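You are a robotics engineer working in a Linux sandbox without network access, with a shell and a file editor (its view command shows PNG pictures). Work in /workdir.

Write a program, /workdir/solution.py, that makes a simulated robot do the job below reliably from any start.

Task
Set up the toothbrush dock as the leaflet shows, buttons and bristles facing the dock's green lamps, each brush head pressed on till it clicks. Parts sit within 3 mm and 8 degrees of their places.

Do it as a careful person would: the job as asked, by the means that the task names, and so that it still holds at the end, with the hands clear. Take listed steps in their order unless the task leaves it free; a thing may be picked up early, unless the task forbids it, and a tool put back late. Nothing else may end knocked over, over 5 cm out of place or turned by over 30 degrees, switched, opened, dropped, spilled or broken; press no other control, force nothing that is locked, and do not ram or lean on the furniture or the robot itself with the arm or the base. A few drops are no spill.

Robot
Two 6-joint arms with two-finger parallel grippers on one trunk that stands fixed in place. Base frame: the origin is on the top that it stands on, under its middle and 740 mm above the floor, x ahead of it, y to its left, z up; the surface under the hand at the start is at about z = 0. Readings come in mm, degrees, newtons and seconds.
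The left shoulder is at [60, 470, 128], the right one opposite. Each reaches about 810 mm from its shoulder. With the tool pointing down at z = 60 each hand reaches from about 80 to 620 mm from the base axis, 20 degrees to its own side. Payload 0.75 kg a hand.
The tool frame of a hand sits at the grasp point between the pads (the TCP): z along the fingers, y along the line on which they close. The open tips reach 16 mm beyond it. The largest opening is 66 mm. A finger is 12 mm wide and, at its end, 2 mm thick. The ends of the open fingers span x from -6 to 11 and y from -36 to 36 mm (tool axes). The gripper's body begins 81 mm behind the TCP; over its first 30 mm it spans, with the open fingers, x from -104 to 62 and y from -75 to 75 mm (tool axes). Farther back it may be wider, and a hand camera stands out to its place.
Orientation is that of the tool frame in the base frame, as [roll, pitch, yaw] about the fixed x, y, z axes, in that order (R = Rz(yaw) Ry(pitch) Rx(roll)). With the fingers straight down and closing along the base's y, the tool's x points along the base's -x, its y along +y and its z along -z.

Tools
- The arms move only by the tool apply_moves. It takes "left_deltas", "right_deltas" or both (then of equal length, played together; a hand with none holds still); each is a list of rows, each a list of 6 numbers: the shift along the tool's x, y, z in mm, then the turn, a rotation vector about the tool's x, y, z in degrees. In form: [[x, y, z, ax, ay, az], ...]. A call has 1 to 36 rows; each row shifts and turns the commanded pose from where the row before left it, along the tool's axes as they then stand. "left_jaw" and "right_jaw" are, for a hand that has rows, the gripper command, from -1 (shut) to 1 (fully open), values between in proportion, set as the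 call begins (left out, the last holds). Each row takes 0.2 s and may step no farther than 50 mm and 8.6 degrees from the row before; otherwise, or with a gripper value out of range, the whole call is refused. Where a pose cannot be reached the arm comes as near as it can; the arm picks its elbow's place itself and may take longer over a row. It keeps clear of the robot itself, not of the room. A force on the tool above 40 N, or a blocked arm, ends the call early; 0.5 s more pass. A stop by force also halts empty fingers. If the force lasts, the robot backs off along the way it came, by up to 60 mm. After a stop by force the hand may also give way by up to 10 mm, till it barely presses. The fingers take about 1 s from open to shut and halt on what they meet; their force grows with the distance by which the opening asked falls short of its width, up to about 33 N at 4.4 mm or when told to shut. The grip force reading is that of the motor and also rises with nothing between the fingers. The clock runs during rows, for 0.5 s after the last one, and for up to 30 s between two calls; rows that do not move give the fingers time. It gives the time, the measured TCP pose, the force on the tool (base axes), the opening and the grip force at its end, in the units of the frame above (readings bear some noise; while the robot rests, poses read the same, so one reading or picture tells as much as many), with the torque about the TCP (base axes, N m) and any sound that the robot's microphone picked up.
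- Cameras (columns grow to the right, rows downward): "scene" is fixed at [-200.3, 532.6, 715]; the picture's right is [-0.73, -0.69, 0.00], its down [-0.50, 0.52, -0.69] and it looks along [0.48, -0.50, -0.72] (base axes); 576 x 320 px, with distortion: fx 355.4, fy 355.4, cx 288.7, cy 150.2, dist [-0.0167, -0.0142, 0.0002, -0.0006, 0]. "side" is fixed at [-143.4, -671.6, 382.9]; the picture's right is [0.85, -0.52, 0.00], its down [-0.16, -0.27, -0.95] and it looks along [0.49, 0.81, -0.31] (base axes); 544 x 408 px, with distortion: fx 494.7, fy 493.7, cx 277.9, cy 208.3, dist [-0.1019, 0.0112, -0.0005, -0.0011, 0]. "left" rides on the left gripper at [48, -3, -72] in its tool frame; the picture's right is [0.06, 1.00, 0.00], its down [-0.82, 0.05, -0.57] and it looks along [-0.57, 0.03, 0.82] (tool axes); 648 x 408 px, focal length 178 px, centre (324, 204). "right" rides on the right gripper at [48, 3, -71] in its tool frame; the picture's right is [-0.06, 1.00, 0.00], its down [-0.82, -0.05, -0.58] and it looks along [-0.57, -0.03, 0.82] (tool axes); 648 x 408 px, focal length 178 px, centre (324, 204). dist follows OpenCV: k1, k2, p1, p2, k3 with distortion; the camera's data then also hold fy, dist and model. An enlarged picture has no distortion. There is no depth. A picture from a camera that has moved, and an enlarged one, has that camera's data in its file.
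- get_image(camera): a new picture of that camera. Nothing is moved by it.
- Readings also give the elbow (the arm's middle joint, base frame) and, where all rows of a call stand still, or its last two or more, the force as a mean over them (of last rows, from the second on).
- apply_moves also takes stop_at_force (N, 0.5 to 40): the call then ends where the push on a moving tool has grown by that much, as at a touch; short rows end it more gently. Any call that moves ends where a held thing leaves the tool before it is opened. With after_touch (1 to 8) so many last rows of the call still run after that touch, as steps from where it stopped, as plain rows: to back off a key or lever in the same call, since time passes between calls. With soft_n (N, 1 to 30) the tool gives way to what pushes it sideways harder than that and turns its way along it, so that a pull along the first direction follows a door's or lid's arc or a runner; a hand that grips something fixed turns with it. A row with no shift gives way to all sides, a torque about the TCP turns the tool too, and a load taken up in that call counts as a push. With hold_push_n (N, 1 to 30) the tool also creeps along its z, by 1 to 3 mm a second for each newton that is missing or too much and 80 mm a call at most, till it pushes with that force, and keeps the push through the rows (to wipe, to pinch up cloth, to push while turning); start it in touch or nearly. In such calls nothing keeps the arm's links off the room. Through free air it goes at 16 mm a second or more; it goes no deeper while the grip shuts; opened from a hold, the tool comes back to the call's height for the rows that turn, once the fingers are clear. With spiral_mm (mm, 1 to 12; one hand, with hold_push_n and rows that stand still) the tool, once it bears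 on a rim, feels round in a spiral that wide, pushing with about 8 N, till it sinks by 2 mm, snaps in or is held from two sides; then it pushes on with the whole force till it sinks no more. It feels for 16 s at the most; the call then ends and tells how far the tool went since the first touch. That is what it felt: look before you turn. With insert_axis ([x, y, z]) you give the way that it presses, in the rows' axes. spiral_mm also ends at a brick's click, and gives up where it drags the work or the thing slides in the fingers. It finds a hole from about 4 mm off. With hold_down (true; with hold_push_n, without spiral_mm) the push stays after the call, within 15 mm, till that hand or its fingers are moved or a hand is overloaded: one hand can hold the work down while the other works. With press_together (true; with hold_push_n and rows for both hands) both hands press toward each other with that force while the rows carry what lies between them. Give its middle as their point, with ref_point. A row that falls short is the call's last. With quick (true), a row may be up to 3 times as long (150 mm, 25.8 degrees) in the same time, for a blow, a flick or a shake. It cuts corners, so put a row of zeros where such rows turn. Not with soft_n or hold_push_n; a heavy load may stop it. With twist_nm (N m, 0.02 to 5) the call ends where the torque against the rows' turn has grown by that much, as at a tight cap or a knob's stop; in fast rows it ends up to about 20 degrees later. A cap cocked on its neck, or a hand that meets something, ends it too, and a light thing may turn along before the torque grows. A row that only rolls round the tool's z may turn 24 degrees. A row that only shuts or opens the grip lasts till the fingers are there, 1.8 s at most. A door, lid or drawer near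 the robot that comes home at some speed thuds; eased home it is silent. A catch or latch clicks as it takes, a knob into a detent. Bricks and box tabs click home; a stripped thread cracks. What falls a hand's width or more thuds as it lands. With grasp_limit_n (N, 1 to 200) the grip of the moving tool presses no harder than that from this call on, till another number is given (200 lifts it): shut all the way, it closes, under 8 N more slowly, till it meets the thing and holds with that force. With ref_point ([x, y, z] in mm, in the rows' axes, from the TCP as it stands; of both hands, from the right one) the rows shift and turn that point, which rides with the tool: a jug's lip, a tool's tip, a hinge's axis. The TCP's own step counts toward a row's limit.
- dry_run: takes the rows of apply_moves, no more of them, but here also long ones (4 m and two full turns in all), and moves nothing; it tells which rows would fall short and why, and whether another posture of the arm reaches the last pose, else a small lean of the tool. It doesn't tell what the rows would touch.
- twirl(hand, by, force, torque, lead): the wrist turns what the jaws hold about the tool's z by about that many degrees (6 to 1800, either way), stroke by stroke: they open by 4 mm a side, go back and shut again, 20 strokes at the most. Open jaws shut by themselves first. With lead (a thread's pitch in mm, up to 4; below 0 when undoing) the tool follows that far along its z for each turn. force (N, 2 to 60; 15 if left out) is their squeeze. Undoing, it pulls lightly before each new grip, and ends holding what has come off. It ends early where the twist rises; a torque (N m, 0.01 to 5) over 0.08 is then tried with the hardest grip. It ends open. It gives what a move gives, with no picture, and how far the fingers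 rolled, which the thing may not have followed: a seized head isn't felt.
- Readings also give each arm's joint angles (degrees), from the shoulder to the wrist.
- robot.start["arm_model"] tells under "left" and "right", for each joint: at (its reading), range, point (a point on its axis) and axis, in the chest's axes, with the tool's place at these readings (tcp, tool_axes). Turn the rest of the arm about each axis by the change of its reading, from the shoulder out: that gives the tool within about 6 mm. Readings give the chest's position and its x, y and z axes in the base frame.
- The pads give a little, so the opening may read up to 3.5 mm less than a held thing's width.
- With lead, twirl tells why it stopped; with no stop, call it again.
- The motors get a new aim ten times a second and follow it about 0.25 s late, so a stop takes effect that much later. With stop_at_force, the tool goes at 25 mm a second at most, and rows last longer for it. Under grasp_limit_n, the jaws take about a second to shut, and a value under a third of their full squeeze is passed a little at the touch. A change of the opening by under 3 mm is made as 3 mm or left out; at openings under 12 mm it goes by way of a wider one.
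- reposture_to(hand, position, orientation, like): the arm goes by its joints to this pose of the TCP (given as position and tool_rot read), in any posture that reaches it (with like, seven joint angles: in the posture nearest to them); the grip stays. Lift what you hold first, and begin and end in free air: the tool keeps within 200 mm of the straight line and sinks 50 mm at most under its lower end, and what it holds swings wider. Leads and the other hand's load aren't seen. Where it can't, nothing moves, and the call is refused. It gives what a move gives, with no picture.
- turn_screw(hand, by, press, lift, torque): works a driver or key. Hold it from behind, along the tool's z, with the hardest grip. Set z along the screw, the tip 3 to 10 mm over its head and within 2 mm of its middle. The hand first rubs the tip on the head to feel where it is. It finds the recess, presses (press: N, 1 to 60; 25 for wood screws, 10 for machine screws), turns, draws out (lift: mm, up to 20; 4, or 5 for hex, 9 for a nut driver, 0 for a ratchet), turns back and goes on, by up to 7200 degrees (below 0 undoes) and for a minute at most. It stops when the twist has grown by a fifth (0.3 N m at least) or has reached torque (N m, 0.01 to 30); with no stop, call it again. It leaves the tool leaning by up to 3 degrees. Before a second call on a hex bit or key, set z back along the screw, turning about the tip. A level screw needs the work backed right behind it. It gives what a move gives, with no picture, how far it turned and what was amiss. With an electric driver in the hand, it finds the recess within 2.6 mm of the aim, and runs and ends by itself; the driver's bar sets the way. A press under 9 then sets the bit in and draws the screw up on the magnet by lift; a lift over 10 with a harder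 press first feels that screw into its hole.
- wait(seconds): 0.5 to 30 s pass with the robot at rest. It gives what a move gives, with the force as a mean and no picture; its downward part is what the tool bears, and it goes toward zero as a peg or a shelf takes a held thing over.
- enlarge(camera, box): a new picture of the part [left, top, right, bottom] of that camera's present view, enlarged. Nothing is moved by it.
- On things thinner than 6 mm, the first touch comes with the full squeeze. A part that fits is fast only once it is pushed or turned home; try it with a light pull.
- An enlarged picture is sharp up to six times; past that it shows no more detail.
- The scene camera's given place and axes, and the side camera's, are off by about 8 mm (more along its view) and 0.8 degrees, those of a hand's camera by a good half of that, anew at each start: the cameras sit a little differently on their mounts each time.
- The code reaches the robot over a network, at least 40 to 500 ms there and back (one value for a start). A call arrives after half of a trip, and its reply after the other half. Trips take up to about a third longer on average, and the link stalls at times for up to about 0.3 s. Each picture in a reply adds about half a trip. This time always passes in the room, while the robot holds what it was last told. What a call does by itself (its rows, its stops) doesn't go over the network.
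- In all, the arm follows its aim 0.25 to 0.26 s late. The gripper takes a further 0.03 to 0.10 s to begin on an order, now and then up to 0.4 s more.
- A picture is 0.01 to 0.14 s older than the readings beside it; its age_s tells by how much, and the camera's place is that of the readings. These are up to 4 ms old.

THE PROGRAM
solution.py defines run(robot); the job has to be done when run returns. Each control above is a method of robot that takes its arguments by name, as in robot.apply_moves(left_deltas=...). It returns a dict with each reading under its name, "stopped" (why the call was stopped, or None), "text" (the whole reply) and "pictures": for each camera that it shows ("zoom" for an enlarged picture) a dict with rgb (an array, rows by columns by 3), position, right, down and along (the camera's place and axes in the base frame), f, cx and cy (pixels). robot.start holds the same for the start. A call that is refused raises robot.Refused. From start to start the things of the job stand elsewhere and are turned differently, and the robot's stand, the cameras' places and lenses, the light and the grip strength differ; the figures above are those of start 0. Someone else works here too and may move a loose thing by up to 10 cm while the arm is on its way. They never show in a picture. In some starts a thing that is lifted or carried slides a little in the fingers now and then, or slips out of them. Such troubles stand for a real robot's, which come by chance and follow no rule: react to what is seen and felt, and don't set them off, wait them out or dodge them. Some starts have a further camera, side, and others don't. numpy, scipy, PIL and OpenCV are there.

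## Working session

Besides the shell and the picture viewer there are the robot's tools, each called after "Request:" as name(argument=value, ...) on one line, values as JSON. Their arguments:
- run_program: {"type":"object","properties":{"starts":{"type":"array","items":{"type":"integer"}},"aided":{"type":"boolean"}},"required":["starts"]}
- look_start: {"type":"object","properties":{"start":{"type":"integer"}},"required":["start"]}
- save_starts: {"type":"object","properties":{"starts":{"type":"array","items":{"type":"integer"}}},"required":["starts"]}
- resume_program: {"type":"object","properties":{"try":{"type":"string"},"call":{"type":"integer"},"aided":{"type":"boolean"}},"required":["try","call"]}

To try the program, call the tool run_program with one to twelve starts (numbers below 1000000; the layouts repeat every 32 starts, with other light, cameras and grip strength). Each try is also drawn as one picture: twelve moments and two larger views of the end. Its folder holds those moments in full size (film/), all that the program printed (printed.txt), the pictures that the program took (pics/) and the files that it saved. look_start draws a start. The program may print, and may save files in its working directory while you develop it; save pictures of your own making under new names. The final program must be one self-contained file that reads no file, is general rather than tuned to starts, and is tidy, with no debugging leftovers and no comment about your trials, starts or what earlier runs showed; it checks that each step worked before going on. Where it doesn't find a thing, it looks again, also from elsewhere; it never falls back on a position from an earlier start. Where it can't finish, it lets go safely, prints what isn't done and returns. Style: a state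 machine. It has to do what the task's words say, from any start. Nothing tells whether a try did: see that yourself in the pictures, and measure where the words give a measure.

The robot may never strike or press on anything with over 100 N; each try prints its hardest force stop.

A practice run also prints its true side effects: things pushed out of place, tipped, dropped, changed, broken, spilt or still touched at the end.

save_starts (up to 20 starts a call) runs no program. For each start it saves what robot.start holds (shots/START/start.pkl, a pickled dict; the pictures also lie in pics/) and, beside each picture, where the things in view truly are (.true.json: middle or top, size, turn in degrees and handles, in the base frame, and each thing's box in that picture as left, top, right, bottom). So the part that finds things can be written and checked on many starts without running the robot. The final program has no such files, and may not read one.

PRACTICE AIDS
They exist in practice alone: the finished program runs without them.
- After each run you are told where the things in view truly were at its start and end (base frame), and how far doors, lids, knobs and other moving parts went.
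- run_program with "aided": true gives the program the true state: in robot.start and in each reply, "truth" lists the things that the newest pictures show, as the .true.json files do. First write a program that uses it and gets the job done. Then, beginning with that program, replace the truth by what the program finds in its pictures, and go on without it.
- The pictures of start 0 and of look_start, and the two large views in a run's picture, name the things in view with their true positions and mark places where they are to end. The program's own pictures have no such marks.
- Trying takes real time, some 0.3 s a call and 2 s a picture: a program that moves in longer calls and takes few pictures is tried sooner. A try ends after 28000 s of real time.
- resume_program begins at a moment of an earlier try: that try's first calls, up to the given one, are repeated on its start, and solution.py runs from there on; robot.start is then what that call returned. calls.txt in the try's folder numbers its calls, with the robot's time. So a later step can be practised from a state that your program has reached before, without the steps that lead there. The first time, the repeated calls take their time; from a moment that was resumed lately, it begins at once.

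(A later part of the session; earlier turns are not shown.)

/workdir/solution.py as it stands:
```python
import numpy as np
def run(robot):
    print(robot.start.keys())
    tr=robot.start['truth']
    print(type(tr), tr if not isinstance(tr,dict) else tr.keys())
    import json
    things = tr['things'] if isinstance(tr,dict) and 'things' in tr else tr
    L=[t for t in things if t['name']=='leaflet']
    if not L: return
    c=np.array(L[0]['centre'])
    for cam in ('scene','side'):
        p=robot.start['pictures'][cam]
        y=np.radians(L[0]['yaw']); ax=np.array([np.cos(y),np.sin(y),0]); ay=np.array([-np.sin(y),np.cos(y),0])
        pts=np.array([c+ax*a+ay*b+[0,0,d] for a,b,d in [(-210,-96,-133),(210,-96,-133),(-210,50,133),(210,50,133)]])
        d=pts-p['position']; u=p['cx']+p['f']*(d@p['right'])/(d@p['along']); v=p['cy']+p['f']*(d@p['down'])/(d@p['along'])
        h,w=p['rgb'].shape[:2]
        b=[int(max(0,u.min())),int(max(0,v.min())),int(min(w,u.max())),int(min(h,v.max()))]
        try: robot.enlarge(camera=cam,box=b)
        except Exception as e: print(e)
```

View /tmp/a.png

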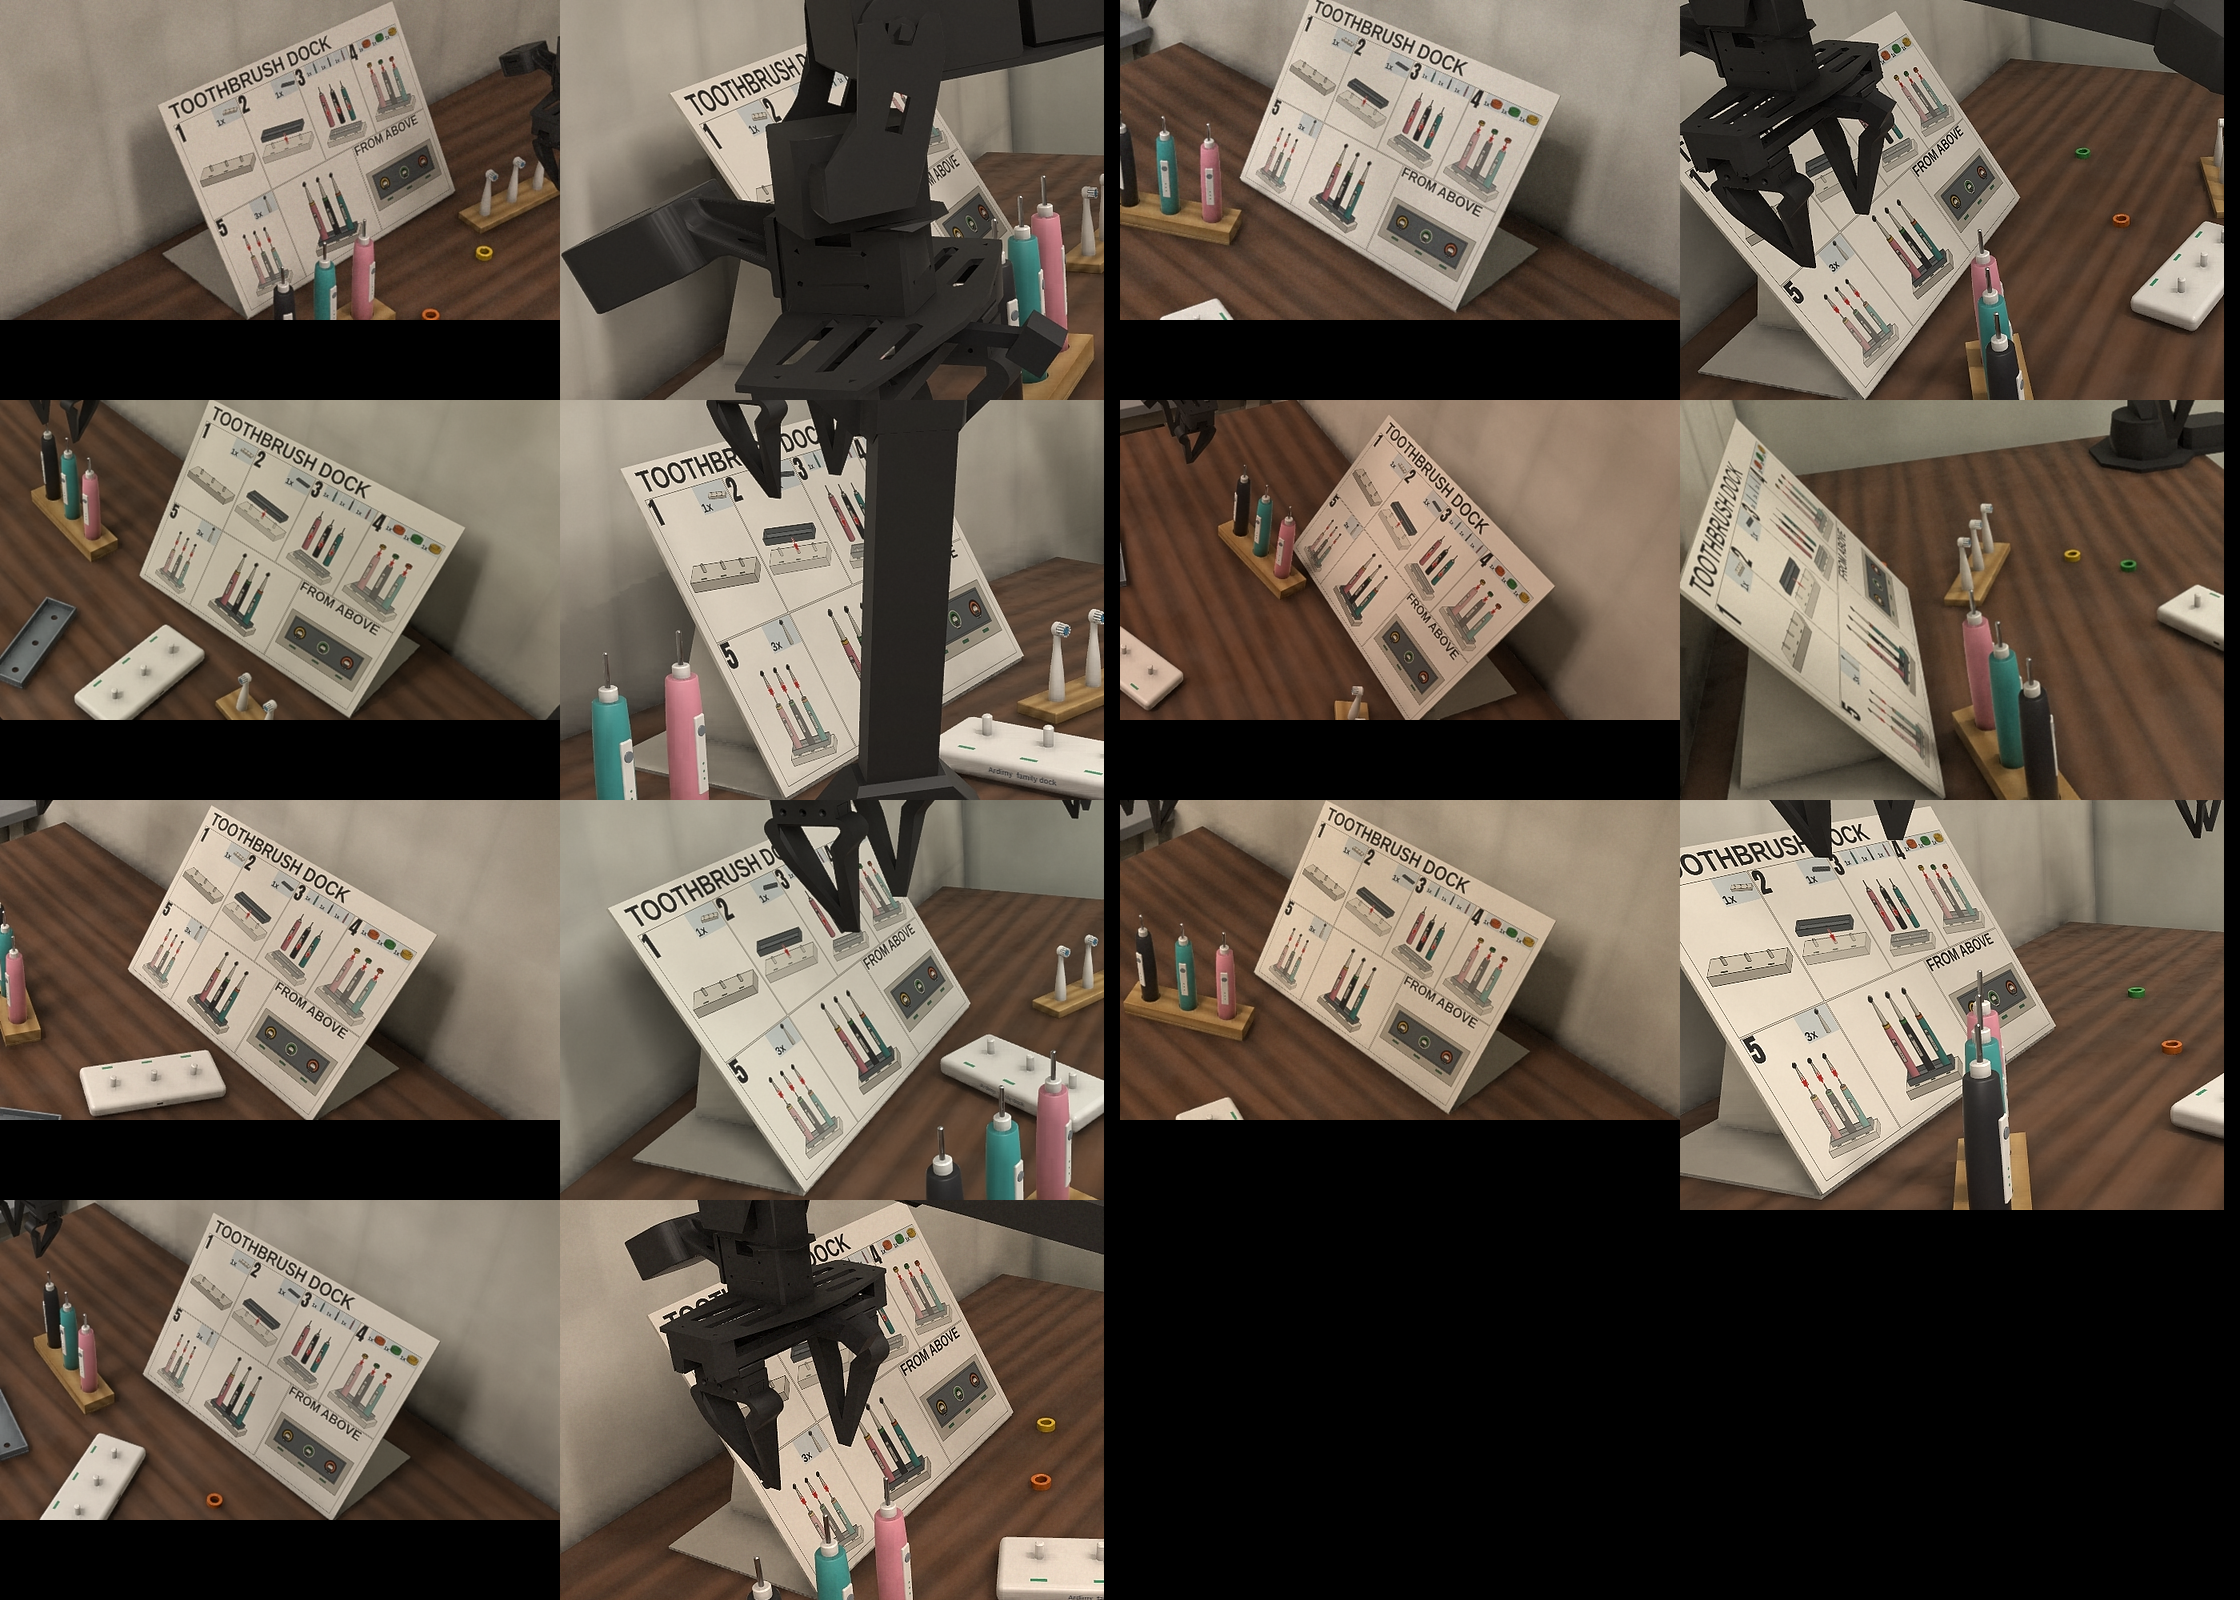

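```bash
mkdir -p /workdir/dev; cd /workdir/dev; cat > layouts.py <<'E'
import json,glob,pickle,numpy as np
def layout(i):
    th={}
    for f in glob.glob(f'/workdir/shots/{i}/pics/*.true.json'):
        for t in json.load(open(f))['things']:
            th[(t['name'],tuple(t['centre']))]=t
    out={'heads':[]}
    for (n,c),t in sorted(th.items()):
        n=n.replace('toothbrush ','').replace(' name ring','').replace(' handle','').replace('drip ','')
        v=np.array([c[0],c[1],t['yaw']])
        if n=='brush head': out['heads'].append(v)
        else: out[n]=v
    return out
if __name__=='__main__':
    SL=np.array([60,470]);SR=np.array([60,-470])
    def d(p): return f"{np.hypot(*(p[:2]-SL)):.0f}/{np.hypot(*(p[:2]-SR)):.0f}"
    for i in range(32):
        L=layout(i); D=L['dock']; a=np.radians(D[2]); ax=np.array([np.cos(a),np.sin(a)])
        posts=[D[:2]+ax*k*56 for k in (-1,0,1)]
        print(i,'posts',*[d(p) for p in posts],'| tray',d(L['tray']),'| hnd',d(L['pink']),d(L['black']),'| ring',*[d(L[k]) for k in ('yellow','green','orange')],'| head',*[d(h) for h in L['heads'][::2]])
E
python3 layouts.py; python3 - <<'E'
import pickle
for i in (1,5,9,16,22):
    s=pickle.load(open(f'/workdir/shots/{i}/start.pkl','rb'))
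    print(s['chest position'],s['chest axes'],s['arm_model']['left']['point'][:2],s['arm_model']['right']['point'][:2], s['pictures']['side']['position'])
E
```

```text
0 posts 430/639 469/583 511/529 | tray 232/711 | hnd 316/762 259/890 | ring 616/324 777/234 497/447 | head 697/334 625/443
1 posts 494/520 441/571 390/623 | tray 245/695 | hnd 344/852 347/982 | ring 416/524 573/424 752/305 | head 589/448 641/401
2 posts 363/627 341/619 327/616 | tray 352/883 | hnd 231/745 218/860 | ring 488/500 524/423 418/529 | head 735/323 682/434
3 posts 418/532 417/554 423/582 | tray 205/743 | hnd 242/763 206/891 | ring 551/474 418/564 632/317 | head 728/261 620/360
4 posts 525/608 476/605 429/606 | tray 331/612 | hnd 248/786 229/916 | ring 630/333 711/286 526/453 | head 744/322 674/430
5 posts 464/547 428/603 397/659 | tray 205/814 | hnd 434/882 413/1001 | ring 779/305 812/442 600/523 | head 619/577 716/507
6 posts 503/479 506/512 516/549 | tray 274/766 | hnd 589/721 495/811 | ring 646/318 710/267 634/412 | head 685/522 795/507
7 posts 465/644 462/697 467/751 | tray 346/616 | hnd 363/897 321/1008 | ring 515/540 845/394 822/492 | head 615/472 718/394
8 posts 341/718 331/681 331/645 | tray 150/893 | hnd 316/881 317/1009 | ring 646/538 493/466 511/609 | head 635/423 742/349
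9 posts 457/636 441/600 432/567 | tray 255/733 | hnd 148/882 204/1004 | ring 787/399 715/301 588/633 | head 718/453 626/537
10 posts 629/319 685/267 741/215 | tray 487/630 | hnd 413/803 390/930 | ring 664/334 731/275 676/387 | head 630/517 729/441
11 posts 507/616 457/659 409/704 | tray 181/884 | hnd 382/892 393/1021 | ring 461/547 810/405 591/411 | head 686/421 608/523
12 posts 537/418 591/363 646/307 | tray 295/645 | hnd 494/642 390/749 | ring 600/574 439/600 749/209 | head 709/305 607/404
13 posts 509/468 561/437 614/411 | tray 297/1038 | hnd 494/786 388/864 | ring 874/566 502/694 657/518 | head 765/546 678/616
14 posts 403/584 350/619 297/658 | tray 200/844 | hnd 350/817 358/947 | ring 495/693 519/603 556/559 | head 595/421 702/331
15 posts 399/552 400/574 409/600 | tray 383/829 | hnd 562/715 507/833 | ring 699/280 780/419 600/590 | head 631/418 738/342
16 posts 647/647 608/689 571/733 | tray 632/347 | hnd 455/633 416/763 | ring 818/291 590/502 887/160 | head 775/510 883/493
17 posts 358/607 348/598 346/594 | tray 270/742 | hnd 303/790 183/876 | ring 684/280 741/199 528/445 | head 736/291 635/388
18 posts 336/665 387/611 438/557 | tray 269/676 | hnd 403/745 321/860 | ring 523/417 628/411 463/637 | head 614/354 724/260
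19 posts 465/504 455/543 451/585 | tray 255/740 | hnd 558/686 478/795 | ring 733/507 784/307 583/593 | head 906/461 819/516
20 posts 372/713 423/715 475/722 | tray 175/889 | hnd 342/885 367/1015 | ring 468/486 538/583 490/545 | head 746/511 663/591
21 posts 478/628 448/603 422/583 | tray 230/710 | hnd 294/782 308/907 | ring 464/480 407/545 576/391 | head 585/504 687/423
22 posts 336/639 321/629 315/625 | tray 221/917 | hnd 485/715 386/814 | ring 686/532 480/470 596/613 | head 692/339 611/446
23 posts 445/540 500/504 555/472 | tray 264/703 | hnd 619/595 511/686 | ring 745/195 690/371 742/507 | head 934/440 852/499
24 posts 388/715 403/661 424/607 | tray 208/866 | hnd 447/877 386/978 | ring 627/523 737/249 861/481 | head 622/420 731/364
25 posts 450/508 400/564 353/620 | tray 235/719 | hnd 327/821 223/911 | ring 560/380 763/436 546/505 | head 580/380 689/292
26 posts 481/671 425/686 369/704 | tray 207/858 | hnd 411/913 391/1031 | ring 532/420 502/477 341/627 | head 675/383 623/493
27 posts 466/584 447/558 435/536 | tray 267/696 | hnd 327/872 311/998 | ring 723/239 737/270 770/283 | head 699/375 603/469
28 posts 457/558 421/614 390/670 | tray 247/899 | hnd 521/778 442/878 | ring 697/576 519/689 533/411 | head 623/435 732/368
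29 posts 391/696 445/659 499/625 | tray 436/522 | hnd 216/855 249/981 | ring 706/465 568/503 655/305 | head 638/395 746/320
30 posts 244/721 300/676 356/632 | tray 166/933 | hnd 484/864 422/963 | ring 612/461 529/483 818/615 | head 707/500 653/603
31 posts 494/607 448/656 404/705 | tray 251/731 | hnd 332/814 346/944 | ring 510/723 348/604 749/509 | head 547/482 657/426
[-0.0, -0.0, 128.0] [[1.0, 0.0, 0.0], [0.0, 1.0, 0.0], [0.0, 0.0, 1.0]] [[60.0, 470.0, -48.0], [60.0, 470.0, 0.0]] [[60.0, -470.0, -48.0], [60.0, -470.0, 0.0]] [-342.2 -507.1  454.4]
[-0.1, 0.1, 127.9] [[1.0, 0.0, 0.0], [0.0, 1.0, 0.0], [0.0, 0.0, 1.0]] [[60.0, 470.0, -48.0], [60.0, 470.0, 0.0]] [[60.0, -470.0, -48.0], [60.0, -470.0, 0.0]] [ 40.8 884.6 325.9]
[0.1, -0.1, 128.0] [[1.0, 0.0, 0.0], [0.0, 1.0, 0.0], [0.0, 0.0, 1.0]] [[60.0, 470.0, -48.0], [60.0, 470.0, 0.0]] [[60.0, -470.0, -48.0], [60.0, -470.0, 0.0]] [  53.  1311.4  505.1]
[0.1, -0.1, 128.1] [[1.0, 0.0004, 0.0], [-0.0004, 1.0, 0.0], [0.0, 0.0, 1.0]] [[60.0, 470.0, -48.0], [60.0, 470.0, 0.0]] [[60.0, -470.0, -48.0], [60.0, -470.0, 0.0]] [243.1 666.3 505. ]
[-0.1, 0.0, 128.0] [[1.0, 0.0004, 0.0], [-0.0004, 1.0, 0.0], [0.0, 0.0, 1.0]] [[60.0, 470.0, -48.0], [60.0, 470.0, 0.0]] [[60.0, -470.0, -48.0], [60.0, -470.0, 0.0]] [-402.5 -395.3  418.8]
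```

```bash
cd /workdir/dev; cat > probe_lib.py <<'E'
import numpy as np, pickle, time, os
from scipy.spatial.transform import Rotation as Rot
np.set_printoptions(precision=2,suppress=True,linewidth=200)
LOG=open('log.txt','w')
def log(*a):
    print(*a,file=LOG,flush=True)
def pose(p,R):
    T=np.eye(4);T[:3,:3]=R;T[:3,3]=p;return T
def read(r,h): return pose(r[h+'_position'],Rot.from_euler('xyz',r[h+'_tool_rot'],degrees=True).as_matrix())
def down(yaw,tilt=0):
    # yaw: heading of tool x ; tilt about tool y
    return (Rot.from_euler('z',yaw,degrees=True)*Rot.from_euler('x',180,degrees=True)*Rot.from_euler('y',tilt,degrees=True)).as_matrix()
REC=[]
class P:
    def __init__(s,robot):
        s.r=robot; s.last=robot.start; s.cmd={h:read(robot.start,h) for h in('left','right')}
    def rows(s,h,T,step=30,ang=7,n=None):
        A=s.cmd[h]; rv=Rot.from_matrix(A[:3,:3].T@T[:3,:3]).as_rotvec(degrees=True); d=T[:3,3]-A[:3,3]
        n=n or max(1,int(np.ceil(max(np.linalg.norm(d)/step,np.linalg.norm(rv)/ang))))
        out=[];R=A[:3,:3]
        for i in range(n):
            out.append([float(x) for x in (*(R.T@d/n),*(rv/n))]); R=R@Rot.from_rotvec(rv/n,degrees=True).as_matrix()
        return out
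    def go(s,h,p,R=None,jaw=None,step=30,n=None,hold=0,tag='',**k):
        T=pose(p,s.cmd[h][:3,:3] if R is None else R); rows=s.rows(h,T,step,n=n)+[[0]*6]*hold
        if jaw is not None:k[h+'_jaw']=jaw
        for i in range(0,len(rows),36):
            r=s.r.apply_moves(**{h+'_deltas':rows[i:i+36]},**k)
        s.cmd[h]=T; s.last=r; s.show(h,tag); return r
    def show(s,h,tag=''):
        r=s.last; M=read(r,h); T=s.cmd[h]
        log(tag,h[0],'t',r['t'],'cmd',T[:3,3],'err',M[:3,3]-T[:3,3],Rot.from_matrix(M[:3,:3]@T[:3,:3].T).as_rotvec(degrees=True),'F',r[h+'_force'],'q',r[h+'_joint angles'],'w',r[h+'_gripper_width'],r['stopped'] or '')
        REC.append(dict(tag=tag,h=h,cmd=T.copy(),r={k:v for k,v in r.items() if k!='pictures'}))
    def pic(s,cam,box=None,tag=''):
        r=s.r.get_image(camera=cam) if box is None else s.r.enlarge(camera=cam,box=[float(x) for x in box])
        p=r['pictures']['zoom' if box is not None else cam]
        REC.append(dict(tag=tag,pic=p,cam=cam,box=box,r={k:v for k,v in s.last.items() if k!='pictures'},truth=r.get('truth')))
        return p
    def save(s): pickle.dump(REC,open('rec.pkl','wb'))
E
cat > e1.py <<'E'
def run(robot):
    log(os.getcwd(), os.path.exists('/workdir/dev'), os.cpu_count())
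    p=P(robot); h='left'
    t=time.time()
    r=p.go(h,[392,346,300]); log(r['text'],list(r['pictures']),time.time()-t)
    p.go('right',[300,-380,260],down(180))
    p.go(h,[250,200,300],down(180))
    p.go(h,[250,100,200],down(180))
    p.go(h,[250,100,200],hold=5,tag='still')
    p.last=robot.wait(seconds=3); p.show(h,'wait')
    for ax in range(3):
        for k in [1]*8+[-1]*12:
            q=p.cmd[h][:3,3].copy(); q[ax]+=k; p.go(h,q,tag=f'ax{ax}')
    p.go(h,[290,64,150],down(180))
    t=time.time()
    im=p.pic(h); log(time.time()-t)
    r=robot.get_image(camera=h); log(r['text'],r.keys())
    p.pic(h,[162,0,486,204])
    r=robot.dry_run(left_deltas=[[-500,0,0,0,0,0]]); log(r['text'],r.keys())
    p.go(h,[290,64,100],down(180)); p.pic(h);p.pic(h,[162,0,486,204]);p.pic(h,[270,40,378,108])
    p.go(h,[290,64,100],down(180),jaw=-1,hold=6); p.pic(h);p.pic(h,[243,120,405,222])
    p.save()
E
cat probe_lib.py e1.py > ../solution.py
```

```text
(no output)
```

Request:
run_program(starts=[0], aided=true)

```text
start 0: the program ran to its end; ended at 80 s after 78 calls; force stops 0; side effects: none; picture: runs/005_start0/film.png
truly, at the start (base frame, mm): toothbrush dock middle [295.0, 64.0, 21.0], turned -103.0 degrees; drip tray middle [89.0, 240.0, 8.0], turned 147.0 degrees; pink toothbrush handle middle [293.0, 256.0, 93.0], turned -81.0 degrees; yellow name ring middle [64.0, -146.0, 5.0], turned 52.0 degrees; black toothbrush handle middle [305.0, 386.0, 93.0], turned -117.0 degrees; green name ring middle [212.0, -292.0, 5.0], turned 86.0 degrees; teal toothbrush handle middle [299.0, 321.0, 93.0], turned -87.0 degrees; orange name ring middle [105.0, -25.0, 5.0], turned -150.0 degrees; brush head middle [309.0, -103.0, 50.0], turned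 -120.0 degrees; brush head middle [282.0, -151.0, 50.0], turned -120.0 degrees; brush head middle [255.0, -199.0, 50.0], turned -120.0 degrees; leaflet middle [530.0, -45.0, 133.0], turned -76.0 degrees; peg board middle [284.0, -152.0, 14.0], turned -120.0 degrees; handle block middle [299.0, 321.0, 12.0], turned -95.0 degrees
truly, at the end (base frame, mm): toothbrush dock middle [295.0, 64.0, 21.0], turned -103.0 degrees; drip tray middle [89.0, 240.0, 8.0], turned 147.0 degrees; pink toothbrush handle middle [293.0, 256.0, 93.0], turned -81.0 degrees; yellow name ring middle [64.0, -146.0, 5.0], turned 52.0 degrees; black toothbrush handle middle [305.0, 386.0, 93.0], turned -117.0 degrees; green name ring middle [212.0, -292.0, 5.0], turned 86.0 degrees; teal toothbrush handle middle [299.0, 321.0, 93.0], turned -87.0 degrees; orange name ring middle [105.0, -25.0, 5.0], turned -150.0 degrees; brush head middle [309.0, -103.0, 50.0], turned -120.0 degrees; brush head middle [282.0, -151.0, 50.0], turned -120.0 degrees; brush head middle [255.0, -199.0, 50.0], turned -120.0 degrees; peg board middle [284.0, -152.0, 14.0], turned -120.0 degrees; leaflet middle [530.0, -45.0, 133.0], turned -76.0 degrees; handle block middle [299.0, 321.0, 12.0], turned -95.0 degrees
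```

```bash
cd /workdir; d=$(ls -d runs/* | tail -1); ls $d $d/pics; cut -c1-400 $d/log.txt | sed 's/  */ /g'
```

```text
runs/005_start0:
calls.txt
film
film.png
log.txt
pics
printed.txt
rec.pkl
solution.py

runs/005_start0/pics:
000_left.json
000_left.png
000_right.json
000_right.png
000_scene.json
000_scene.png
000_side.json
000_side.png
080_left.json
080_left.png
081_left.json
081_left.png
082_zoom.json
082_zoom.png
085_left.json
085_left.png
086_zoom.json
086_zoom.png
087_zoom.json
087_zoom.png
090_left.json
090_left.png
091_zoom.json
091_zoom.png
/workdir/runs/005_start0 True 2
 l t 1.1 cmd [392. 346. 300.] err [-1.5 0.8 -0.8] [-0.1 -0.3 0. ] F [-2.4, 0.6, -2.3] q [20.4, 0.8, 0.0, 75.4, 0.0, 104.5, 20.3] w 66.0 
t: 1.1
left_position: [390.5, 346.8, 299.2]
left_tool_rot: [179.8, -0.5, 179.9]
left_force: [-2.4, 0.6, -2.3]
left_moment: [-0.02, -0.07, -0.02]
left_gripper_width: 66.0
left_grip_force: 0.0
left_joint angles: [20.4, 0.8, 0.0, 75.4, 0.0, 104.5, 20.3]
left_elbow: [119.9, 448.1, 427.1]
right_position: [350.1, -45.3, 215.0]
right_tool_rot: [-179.2, -0.6, -179.7]
right_force: [2.2, 3.9, 2.0]
right_moment: [-0.08, 0.01, -0.06]
right_gripper_width: 66.0
right_grip_force: 0.0
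right_joint angles: [55.7, 37.6, 0.0, 35.8, 0.1, 107.6, 55.3]
right_elbow: [189.9, -280.2, 329.0]
left joints allow a turn about the tool's z of: [190.0, -150.0]
chest position: [0.1, -0.0, 128.1]
chest axes: [[1.0, 0.0, 0.0], [0.0, 1.0, 0.0], [0.0, 0.0, 1.0]] [] 0.36936211585998535
 r t 4.2 cmd [ 300. -380. 260.] err [ 1.4 0. -1.3] [ 0.4 -0.2 -0.3] F [1.9, 0.7, 1.1] q [20.2, -19.2, 0.0, 103.9, 0.3, 95.0, 20.4] w 66.0 
 l t 6.3 cmd [250. 200. 300.] err [-2.1 0.8 -0.9] [ 0.5 -0. -0.4] F [-1.0, 1.5, -2.5] q [55.3, -4.1, 0.0, 81.2, -0.3, 103.4, 54.8] w 66.0 
 l t 8.1 cmd [250. 100. 200.] err [-1.4 2.6 -1.5] [ 0.9 -0. -0.3] F [-1.2, 2.4, -0.9] q [63.0, 11.0, 0.0, 81.4, -0.4, 88.3, 62.7] w 66.0 
still l t 10.1 cmd [250. 100. 200.] err [-1.2 2. -1.5] [ 0.8 -0.1 -0.3] F [-1.2, 2.9, -0.7] q [63.0, 11.1, 0.0, 81.3, -0.4, 88.3, 62.7] w 66.0 
wait l t 13.8 cmd [250. 100. 200.] err [-0.9 1.3 -1.2] [ 0.7 -0.2 -0.3] F [-0.6, 2.4, -1.4] q [63.0, 11.2, 0.0, 81.2, -0.4, 88.2, 62.7] w 66.0 
ax0 l t 14.8 cmd [251. 100. 200.] err [-1.8 1.1 -1.7] [ 0.7 -0.1 -0.3] F [-1.7, 1.8, -0.9] q [63.0, 11.2, 0.0, 81.1, -0.4, 88.2, 62.7] w 66.0 
ax0 l t 15.8 cmd [252. 100. 200.] err [-1.9 1.3 -1.4] [ 0.7 -0.2 -0.2] F [-0.2, 2.7, -1.1] q [63.0, 11.3, 0.0, 81.1, -0.4, 88.2, 62.7] w 66.0 
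ax0 l t 16.7 cmd [253. 100. 200.] err [-2.1 1.2 -1. ] [ 0.6 -0.2 -0.2] F [-1.7, 1.8, -0.9] q [62.9, 11.3, 0.0, 81.0, -0.4, 88.2, 62.7] w 66.0 
ax0 l t 17.7 cmd [254. 100. 200.] err [-2.1 1.2 -1.4] [ 0.6 -0.2 -0.2] F [-1.1, 3.4, -0.7] q [62.7, 11.4, 0.0, 80.9, -0.4, 88.2, 62.6] w 66.0 
ax0 l t 18.6 cmd [255. 100. 200.] err [-2.5 1.3 -1.7] [ 0.7 -0.2 -0.1] F [-1.3, 2.7, -1.0] q [62.6, 11.5, 0.0, 80.9, -0.4, 88.2, 62.5] w 66.0 
ax0 l t 19.7 cmd [256. 100. 200.] err [-1.7 0.2 -1.2] [ 0.5 -0.3 -0.1] F [-1.5, 2.1, -2.1] q [62.5, 11.7, 0.0, 80.5, -0.4, 88.2, 62.3] w 66.0 
ax0 l t 20.6 cmd [257. 100. 200.] err [-2.1 0.4 -1.1] [ 0.5 -0.3 -0.1] F [-1.2, 1.8, -1.6] q [62.4, 11.7, 0.0, 80.4, -0.4, 88.2, 62.2] w 66.0 
ax0 l t 21.6 cmd [258. 100. 200.] err [-1.3 0.9 -1.7] [ 0.5 -0.2 -0.1] F [-0.9, 2.7, -1.7] q [62.1, 11.8, 0.0, 80.4, -0.4, 88.2, 62.0] w 66.0 
ax0 l t 22.6 cmd [257. 100. 200.] err [-0.1 0.7 -1.4] [ 0.5 -0.3 -0.1] F [-1.1, 2.0, -1.1] q [62.1, 11.8, 0.0, 80.3, -0.4, 88.2, 62.0] w 66.0 
ax0 l t 23.5 cmd [256. 100. 200.] err [ 0.9 0.6 -1.3] [ 0.5 -0.3 -0.1] F [-0.4, -0.7, 0.9] q [62.1, 11.8, 0.0, 80.3, -0.4, 88.2, 62.0] w 66.0 
ax0 l t 24.5 cmd [255. 100. 200.] err [ 1.3 0.4 -1. ] [ 0.5 -0.3 -0.2] F [0.1, 0.6, -0.7] q [62.3, 11.8, 0.0, 80.3, -0.4, 88.2, 62.0] w 66.0 
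ax0 l t 25.4 cmd [254. 100. 200.] err [ 1.1 -0.3 -1.1] [ 0.5 -0.3 -0.2] F [0.7, -0.8, 0.2] q [62.4, 11.8, 0.0, 80.3, -0.4, 88.2, 62.2] w 66.0 
ax0 l t 26.3 cmd [253. 100. 200.] err [ 2. -0.3 -1.2] [ 0.5 -0.3 -0.2] F [1.2, -0.6, 0.1] q [62.4, 11.8, 0.0, 80.3, -0.4, 88.2, 62.2] w 66.0 
ax0 l t 27.3 cmd [252. 100. 200.] err [ 1.5 -0.6 -1.6] [ 0.5 -0.3 -0.2] F [0.4, -2.0, 1.7] q [62.7, 11.8, 0.0, 80.3, -0.4, 88.2, 62.4] w 66.0 
ax0 l t 28.2 cmd [251. 100. 200.] err [ 2.1 -0.7 -1.8] [ 0.6 -0.2 -0.2] F [0.6, -1.5, 0.6] q [62.7, 11.8, 0.0, 80.4, -0.4, 88.2, 62.5] w 66.0 
ax0 l t 29.2 cmd [250. 100. 200.] err [ 2.7 -0.9 -2.3] [ 0.6 -0.2 -0.2] F [0.9, -1.7, 1.7] q [62.8, 11.8, 0.0, 80.4, -0.4, 88.2, 62.5] w 66.0 
ax0 l t 30.1 cmd [249. 100. 200.] err [ 2.9 -0.9 -2.8] [ 0.7 -0.2 -0.2] F [1.6, -2.5, 0.8] q [62.9, 11.8, 0.0, 80.5, -0.4, 88.2, 62.7] w 66.0 
ax0 l t 31.0 cmd [248. 100. 200.] err [ 2.1 -0.8 -3.9] [ 0.9 -0.1 -0.2] F [1.3, -3.6, 1.1] q [63.1, 11.8, 0.0, 80.8, -0.4, 88.2, 62.8] w 66.0 
ax0 l t 32.0 cmd [247. 100. 200.] err [ 1.5 -1.3 -4.3] [ 1. -0.1 -0.3] F [0.6, -1.7, 1.4] q [63.3, 11.8, 0.0, 80.9, -0.4, 88.2, 63.1] w 66.0 
ax0 l t 33.0 cmd [246. 100. 200.] err [ 2.3 -1.3 -4.5] [ 1. -0.1 -0.2] F [1.8, -3.0, 0.6] q [63.4, 11.8, 0.0, 81.0, -0.4, 88.1, 63.1] w 66.0 
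ax1 l t 33.9 cmd [246. 101. 200.] err [ 1.6 -2.3 -5. ] [ 1. -0. -0.2] F [2.4, -2.4, 1.5] q [63.4, 11.8, 0.0, 81.1, -0.5, 88.1, 63.2] w 66.0 
ax1 l t 34.9 cmd [246. 102. 200.] err [ 1.1 -2.1 -6.8] [ 1.3 0.1 -0.2] F [1.8, -3.4, 0.9] q [63.4, 11.7, 0.0, 81.5, -0.5, 88.0, 63.2] w 66.0 
ax1 l t 35.8 cmd [246. 103. 200.] err [ 0.9 -2.8 -6.6] [ 1.2 0.1 -0.2] F [1.9, -2.6, 0.1] q [63.4, 11.7, 0.0, 81.5, -0.5, 88.0, 63.2] w 66.0 
ax1 l t 36.8 cmd [246. 104. 200.] err [ 0. -2.3 -6.4] [ 1.3 0.1 -0.2] F [1.4, -3.6, 0.9] q [63.4, 11.4, 0.0, 81.9, -0.5, 87.9, 63.2] w 66.0 
ax1 l t 37.8 cmd [246. 105. 200.] err [ 0. -2.6 -7.5] [ 1.3 0.1 -0.2] F [1.1, -4.4, 1.0] q [63.4, 11.2, 0.0, 82.3, -0.5, 87.7, 63.2] w 66.0 
ax1 l t 38.8 cmd [246. 106. 200.] err [-0.5 -2.6 -7.2] [ 1.3 0.1 -0.2] F [1.2, -3.7, 1.1] q [63.4, 11.1, 0.0, 82.5, -0.5, 87.7, 63.2] w 66.0 
ax1 l t 39.7 cmd [246. 107. 200.] err [-0.1 -2.6 -7.1] [ 1.3 0.1 -0.2] F [1.9, -4.1, 1.3] q [63.3, 10.9, 0.0, 82.7, -0.5, 87.6, 63.1] w 66.0 
ax1 l t 40.7 cmd [246. 108. 200.] err [ 0.1 -2.5 -6.9] [ 1.3 0.1 -0.2] F [1.0, -3.2, 0.6] q [63.2, 10.7, 0.0, 82.9, -0.5, 87.6, 63.0] w 66.0 
ax1 l t 41.6 cmd [246. 107. 200.] err [ 0. -1.4 -6.9] [ 1.3 0.1 -0.2] F [2.3, -3.9, 0.7] q [63.2, 10.7, 0.0, 83.0, -0.5, 87.6, 63.0] w 66.0 
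ax1 l t 42.6 cmd [246. 106. 200.] err [ 0. -0.4 -6.8] [ 1.3 0.1 -0.2] F [0.4, 0.0, 0.7] q [63.2, 10.6, 0.0, 83.0, -0.5, 87.6, 63.0] w 66.0 
ax1 l t 43.5 cmd [246. 105. 200.] err [ 0.1 0.6 -6.6] [ 1.3 0.1 -0.2] F [-0.7, 0.4, -1.1] q [63.2, 10.6, 0.0, 82.9, -0.5, 87.6, 63.0] w 66.0 
ax1 l t 44.5 cmd [246. 104. 200.] err [ 0.1 1.5 -6.1] [ 1.2 0.1 -0.2] F [-0.9, 0.4, -0.6] q [63.2, 10.6, 0.0, 82.9, -0.5, 87.6, 63.0] w 66.0 
ax1 l t 45.5 cmd [246. 103. 200.] err [ 0.4 1.9 -5.3] [ 1. -0. -0.2] F [-1.1, 1.5, -1.5] q [63.2, 10.6, 0.0, 82.7, -0.5, 87.6, 63.0] w 66.0 
ax1 l t 46.5 cmd [246. 102. 200.] err [ 0.3 1.8 -4.1] [ 0.9 -0.1 -0.2] F [-1.1, 1.7, -1.3] q [63.3, 10.6, 0.0, 82.5, -0.5, 87.6, 63.0] w 66.0 
ax1 l t 47.5 cmd [246. 101. 200.] err [ 0.2 2. -3. ] [ 0.7 -0.2 -0.2] F [-0.9, 2.7, -1.1] q [63.3, 10.6, 0.0, 82.3, -0.5, 87.6, 63.0] w 66.0 
ax1 l t 48.4 cmd [246. 100. 200.] err [ 0.5 2.2 -1.4] [ 0.5 -0.3 -0.2] F [-1.3, 3.2, -1.0] q [63.4, 10.6, 0.0, 82.0, -0.5, 87.7, 63.1] w 66.0 
ax1 l t 49.4 cmd [246. 99. 200.] err [ 0.5 2.3 -2.2] [ 0.5 -0.3 -0.2] F [-0.8, 3.0, -1.7] q [63.4, 10.8, 0.0, 81.8, -0.5, 87.7, 63.1] w 66.0 
ax1 l t 50.4 cmd [246. 98. 200.] err [ 0.6 2.1 -1.7] [ 0.5 -0.3 -0.2] F [-1.4, 3.2, -2.1] q [63.5, 11.0, 0.0, 81.6, -0.5, 87.8, 63.2] w 66.0 
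ax1 l t 51.4 cmd [246. 97. 200.] err [ 0.9 2. -1.8] [ 0.5 -0.3 -0.2] F [-0.2, 2.6, -1.3] q [63.5, 11.2, 0.0, 81.2, -0.5, 87.9, 63.3] w 66.0 
ax1 l t 52.4 cmd [246. 96. 200.] err [ 0.5 2.3 -1.3] [ 0.5 -0.3 -0.2] F [-1.2, 3.7, -0.9] q [63.6, 11.3, 0.0, 81.1, -0.5, 88.0, 63.4] w 66.0 
ax2 l t 53.4 cmd [246. 96. 201.] err [ 0. 1.5 -2.3] [ 0.6 -0.3 -0.2] F [-0.4, 2.6, -1.5] q [63.7, 11.5, 0.0, 80.8, -0.5, 88.1, 63.5] w 66.0 
ax2 l t 54.3 cmd [246. 96. 202.] err [-0.1 1.6 -3. ] [ 0.6 -0.3 -0.2] F [-1.2, 2.5, -1.2] q [63.7, 11.5, 0.0, 80.8, -0.5, 88.2, 63.5] w 66.0 
ax2 l t 55.3 cmd [246. 96. 203.] err [-0.3 1.6 -3.1] [ 0.7 -0.2 -0.2] F [-2.0, 3.0, -1.8] q [63.7, 11.5, 0.0, 80.5, -0.5, 88.5, 63.5] w 66.0 
ax2 l t 56.3 cmd [246. 96. 204.] err [ 0.2 1.2 -2. ] [ 0.5 -0.3 -0.2] F [-0.7, 2.6, -1.5] q [63.7, 11.5, 0.0, 80.1, -0.5, 88.8, 63.5] w 66.0 
ax2 l t 57.3 cmd [246. 96. 205.] err [ 0. 1.4 -2. ] [ 0.6 -0.3 -0.2] F [-1.2, 2.7, -0.6] q [63.7, 11.5, 0.0, 79.9, -0.5, 89.0, 63.5] w 66.0 
ax2 l t 58.2 cmd [246. 96. 206.] err [ 0. 1.5 -2.6] [ 0.6 -0.3 -0.2] F [-1.6, 1.9, -2.1] q [63.7, 11.5, 0.0, 79.8, -0.5, 89.1, 63.5] w 66.0 
ax2 l t 59.2 cmd [246. 96. 207.] err [ 0. 1.4 -2.4] [ 0.7 -0.3 -0.2] F [-0.7, 2.5, -2.0] q [63.7, 11.5, 0.0, 79.6, -0.5, 89.4, 63.5] w 66.0 
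ax2 l t 60.2 cmd [246. 96. 208.] err [ 0. 1.3 -3.2] [ 0.7 -0.3 -0.2] F [-1.4, 3.3, -1.3] q [63.7, 11.5, 0.0, 79.6, -0.5, 89.4, 63.5] w 66.0 
ax2 l t 61.1 cmd [246. 96. 207.] err [ 0. 1.2 -2. ] [ 0.6 -0.3 -0.2] F [-1.1, 1.1, -1.4] q [63.7, 11.5, 0.0, 79.5, -0.5, 89.4, 63.5] w 66.0 
ax2 l t 62.0 cmd [246. 96. 206.] err [ 0. 1.1 -0.9] [ 0.6 -0.3 -0.2] F [0.4, 1.6, 0.2] q [63.7, 11.5, 0.0, 79.5, -0.5, 89.4, 63.5] w 66.0 
ax2 l t 63.0 cmd [246. 96. 205.] err [0.1 0.9 0. ] [ 0.6 -0.3 -0.2] F [-0.3, 0.8, 0.6] q [63.7, 11.5, 0.0, 79.5, -0.5, 89.4, 63.5] w 66.0 
ax2 l t 64.0 cmd [246. 96. 204.] err [0.5 0.4 0.8] [ 0.4 -0.4 -0.2] F [-0.7, 0.9, 0.2] q [63.7, 11.6, 0.0, 79.5, -0.5, 89.2, 63.5] w 66.0 
ax2 l t 64.9 cmd [246. 96. 203.] err [ 0.6 -0.1 1. ] [ 0.3 -0.4 -0.2] F [1.4, -1.6, 0.7] q [63.7, 11.6, 0.0, 79.6, -0.5, 89.0, 63.5] w 66.0 
ax2 l t 65.9 cmd [246. 96. 202.] err [ 0.7 -0.3 1.8] [ 0.3 -0.5 -0.2] F [1.0, -0.9, 1.3] q [63.7, 11.6, 0.0, 79.6, -0.5, 88.9, 63.5] w 66.0 
ax2 l t 66.8 cmd [246. 96. 201.] err [0.5 0.1 1.2] [ 0.3 -0.4 -0.2] F [1.1, -1.4, 0.9] q [63.7, 11.6, 0.0, 80.0, -0.5, 88.6, 63.5] w 66.0 
ax2 l t 67.8 cmd [246. 96. 200.] err [ 0.7 -0.3 1.9] [ 0.2 -0.5 -0.2] F [0.1, 0.3, 1.4] q [63.7, 11.6, 0.0, 80.0, -0.5, 88.4, 63.5] w 66.0 
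ax2 l t 68.7 cmd [246. 96. 199.] err [ 0.7 -0.2 1.1] [ 0.3 -0.4 -0.2] F [0.7, -0.6, 0.9] q [63.7, 11.6, 0.0, 80.4, -0.5, 88.1, 63.5] w 66.0 
ax2 l t 69.7 cmd [246. 96. 198.] err [0.3 0.2 0.6] [ 0.4 -0.4 -0.2] F [0.7, -1.9, 1.7] q [63.7, 11.6, 0.0, 80.6, -0.5, 87.9, 63.5] w 66.0 
ax2 l t 70.6 cmd [246. 96. 197.] err [ 0.5 -0.3 1.4] [ 0.2 -0.5 -0.2] F [0.6, -0.2, 1.1] q [63.7, 11.6, 0.0, 80.7, -0.5, 87.8, 63.5] w 66.0 
ax2 l t 71.6 cmd [246. 96. 196.] err [0.6 0.1 1.4] [ 0.3 -0.4 -0.2] F [0.4, -2.2, 0.6] q [63.7, 11.6, 0.0, 80.9, -0.5, 87.7, 63.5] w 66.0 
 l t 72.9 cmd [290. 64. 150.] err [-1.9 2.9 -1.8] [ 1. -0.1 -0.1] F [-0.9, 3.2, 0.5] q [60.7, 22.1, 0.0, 74.7, -0.5, 84.1, 60.6] w 66.0 
0.5033998489379883
taken dict_keys(['stopped', 'text', 'taken', 'truth', 'pictures'])
left hand would fall short: row 1 (row 1: the arm is stretched; short by 341.0 mm and 0.0 degrees; no clear posture reaches the last pose from here) dict_keys(['stopped', 'text', 'left hand would fall short', 'truth', 'pictures'])
 l t 75.3 cmd [290. 64. 100.] err [ 1. -0.9 3.5] [ 0.1 -0.5 -0.1] F [0.3, -0.5, 0.9] q [60.6, 24.1, 0.0, 80.3, -0.5, 75.5, 60.6] w 66.0 
 l t 79.4 cmd [290. 64. 100.] err [ 0.8 -0.4 1.9] [ 0.2 -0.5 -0.1] F [1.1, -0.9, 0.9] q [60.6, 24.1, 0.0, 80.5, -0.5, 75.4, 60.6] w 0.0 
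```

```bash
cd /workdir; cat > dev/mont.py <<'E'
import sys,glob
from PIL import Image, ImageDraw
def mont(fs,cols=3,out='/tmp/a.png',w=648,h=408):
    rows=(len(fs)+cols-1)//cols
    W=Image.new('RGB',(w*cols,h*rows))
    for i,f in enumerate(fs):
        im=Image.open(f).convert('RGB') if isinstance(f,str) else Image.fromarray(f)
        s=min(w/im.width,h/im.height)
        if abs(s-1)>.01: im=im.resize((int(im.width*s),int(im.height*s)),Image.LANCZOS)
        ImageDraw.Draw(im).text((3,3),f.split('/')[-1] if isinstance(f,str) else str(i),fill=(255,255,0))
        W.paste(im,((i%cols)*w,(i//cols)*h))
    W.save(out)
if __name__=='__main__':
    cols=int(sys.argv[1]); w=int(sys.argv[2])
    mont(sys.argv[3:],cols,w=w,h=int(w*408/648))
E
python3 dev/mont.py 3 648 runs/005_start0/pics/0{80,82,85,86,87,90,91}*.png; cat runs/005_start0/pics/0{85,86,87}*.json
```

```text
{"position": [242.7, 60.1, 175.2], "right": [-0.0565, 0.9984, 0.0009], "down": [0.8118, 0.0454, 0.5822], "along": [0.5812, 0.0335, -0.8131], "f": 178.4, "cx": 324.0, "cy": 204.0, "age_s": 0.024}{"position": [242.7, 60.1, 175.1], "right": [-0.0565, 0.9984, 0.0011], "down": [0.8119, 0.0453, 0.5821], "along": [0.5811, 0.0337, -0.8132], "f": 356.9, "cx": 324.0, "cy": 408.0, "age_s": 0.032}{"position": [242.7, 60.1, 175.0], "right": [-0.0565, 0.9984, 0.0013], "down": [0.8119, 0.0452, 0.582], "along": [0.581, 0.0339, -0.8132], "f": 1070.7, "cx": 324.0, "cy": 984.0, "age_s": 0.027}
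```

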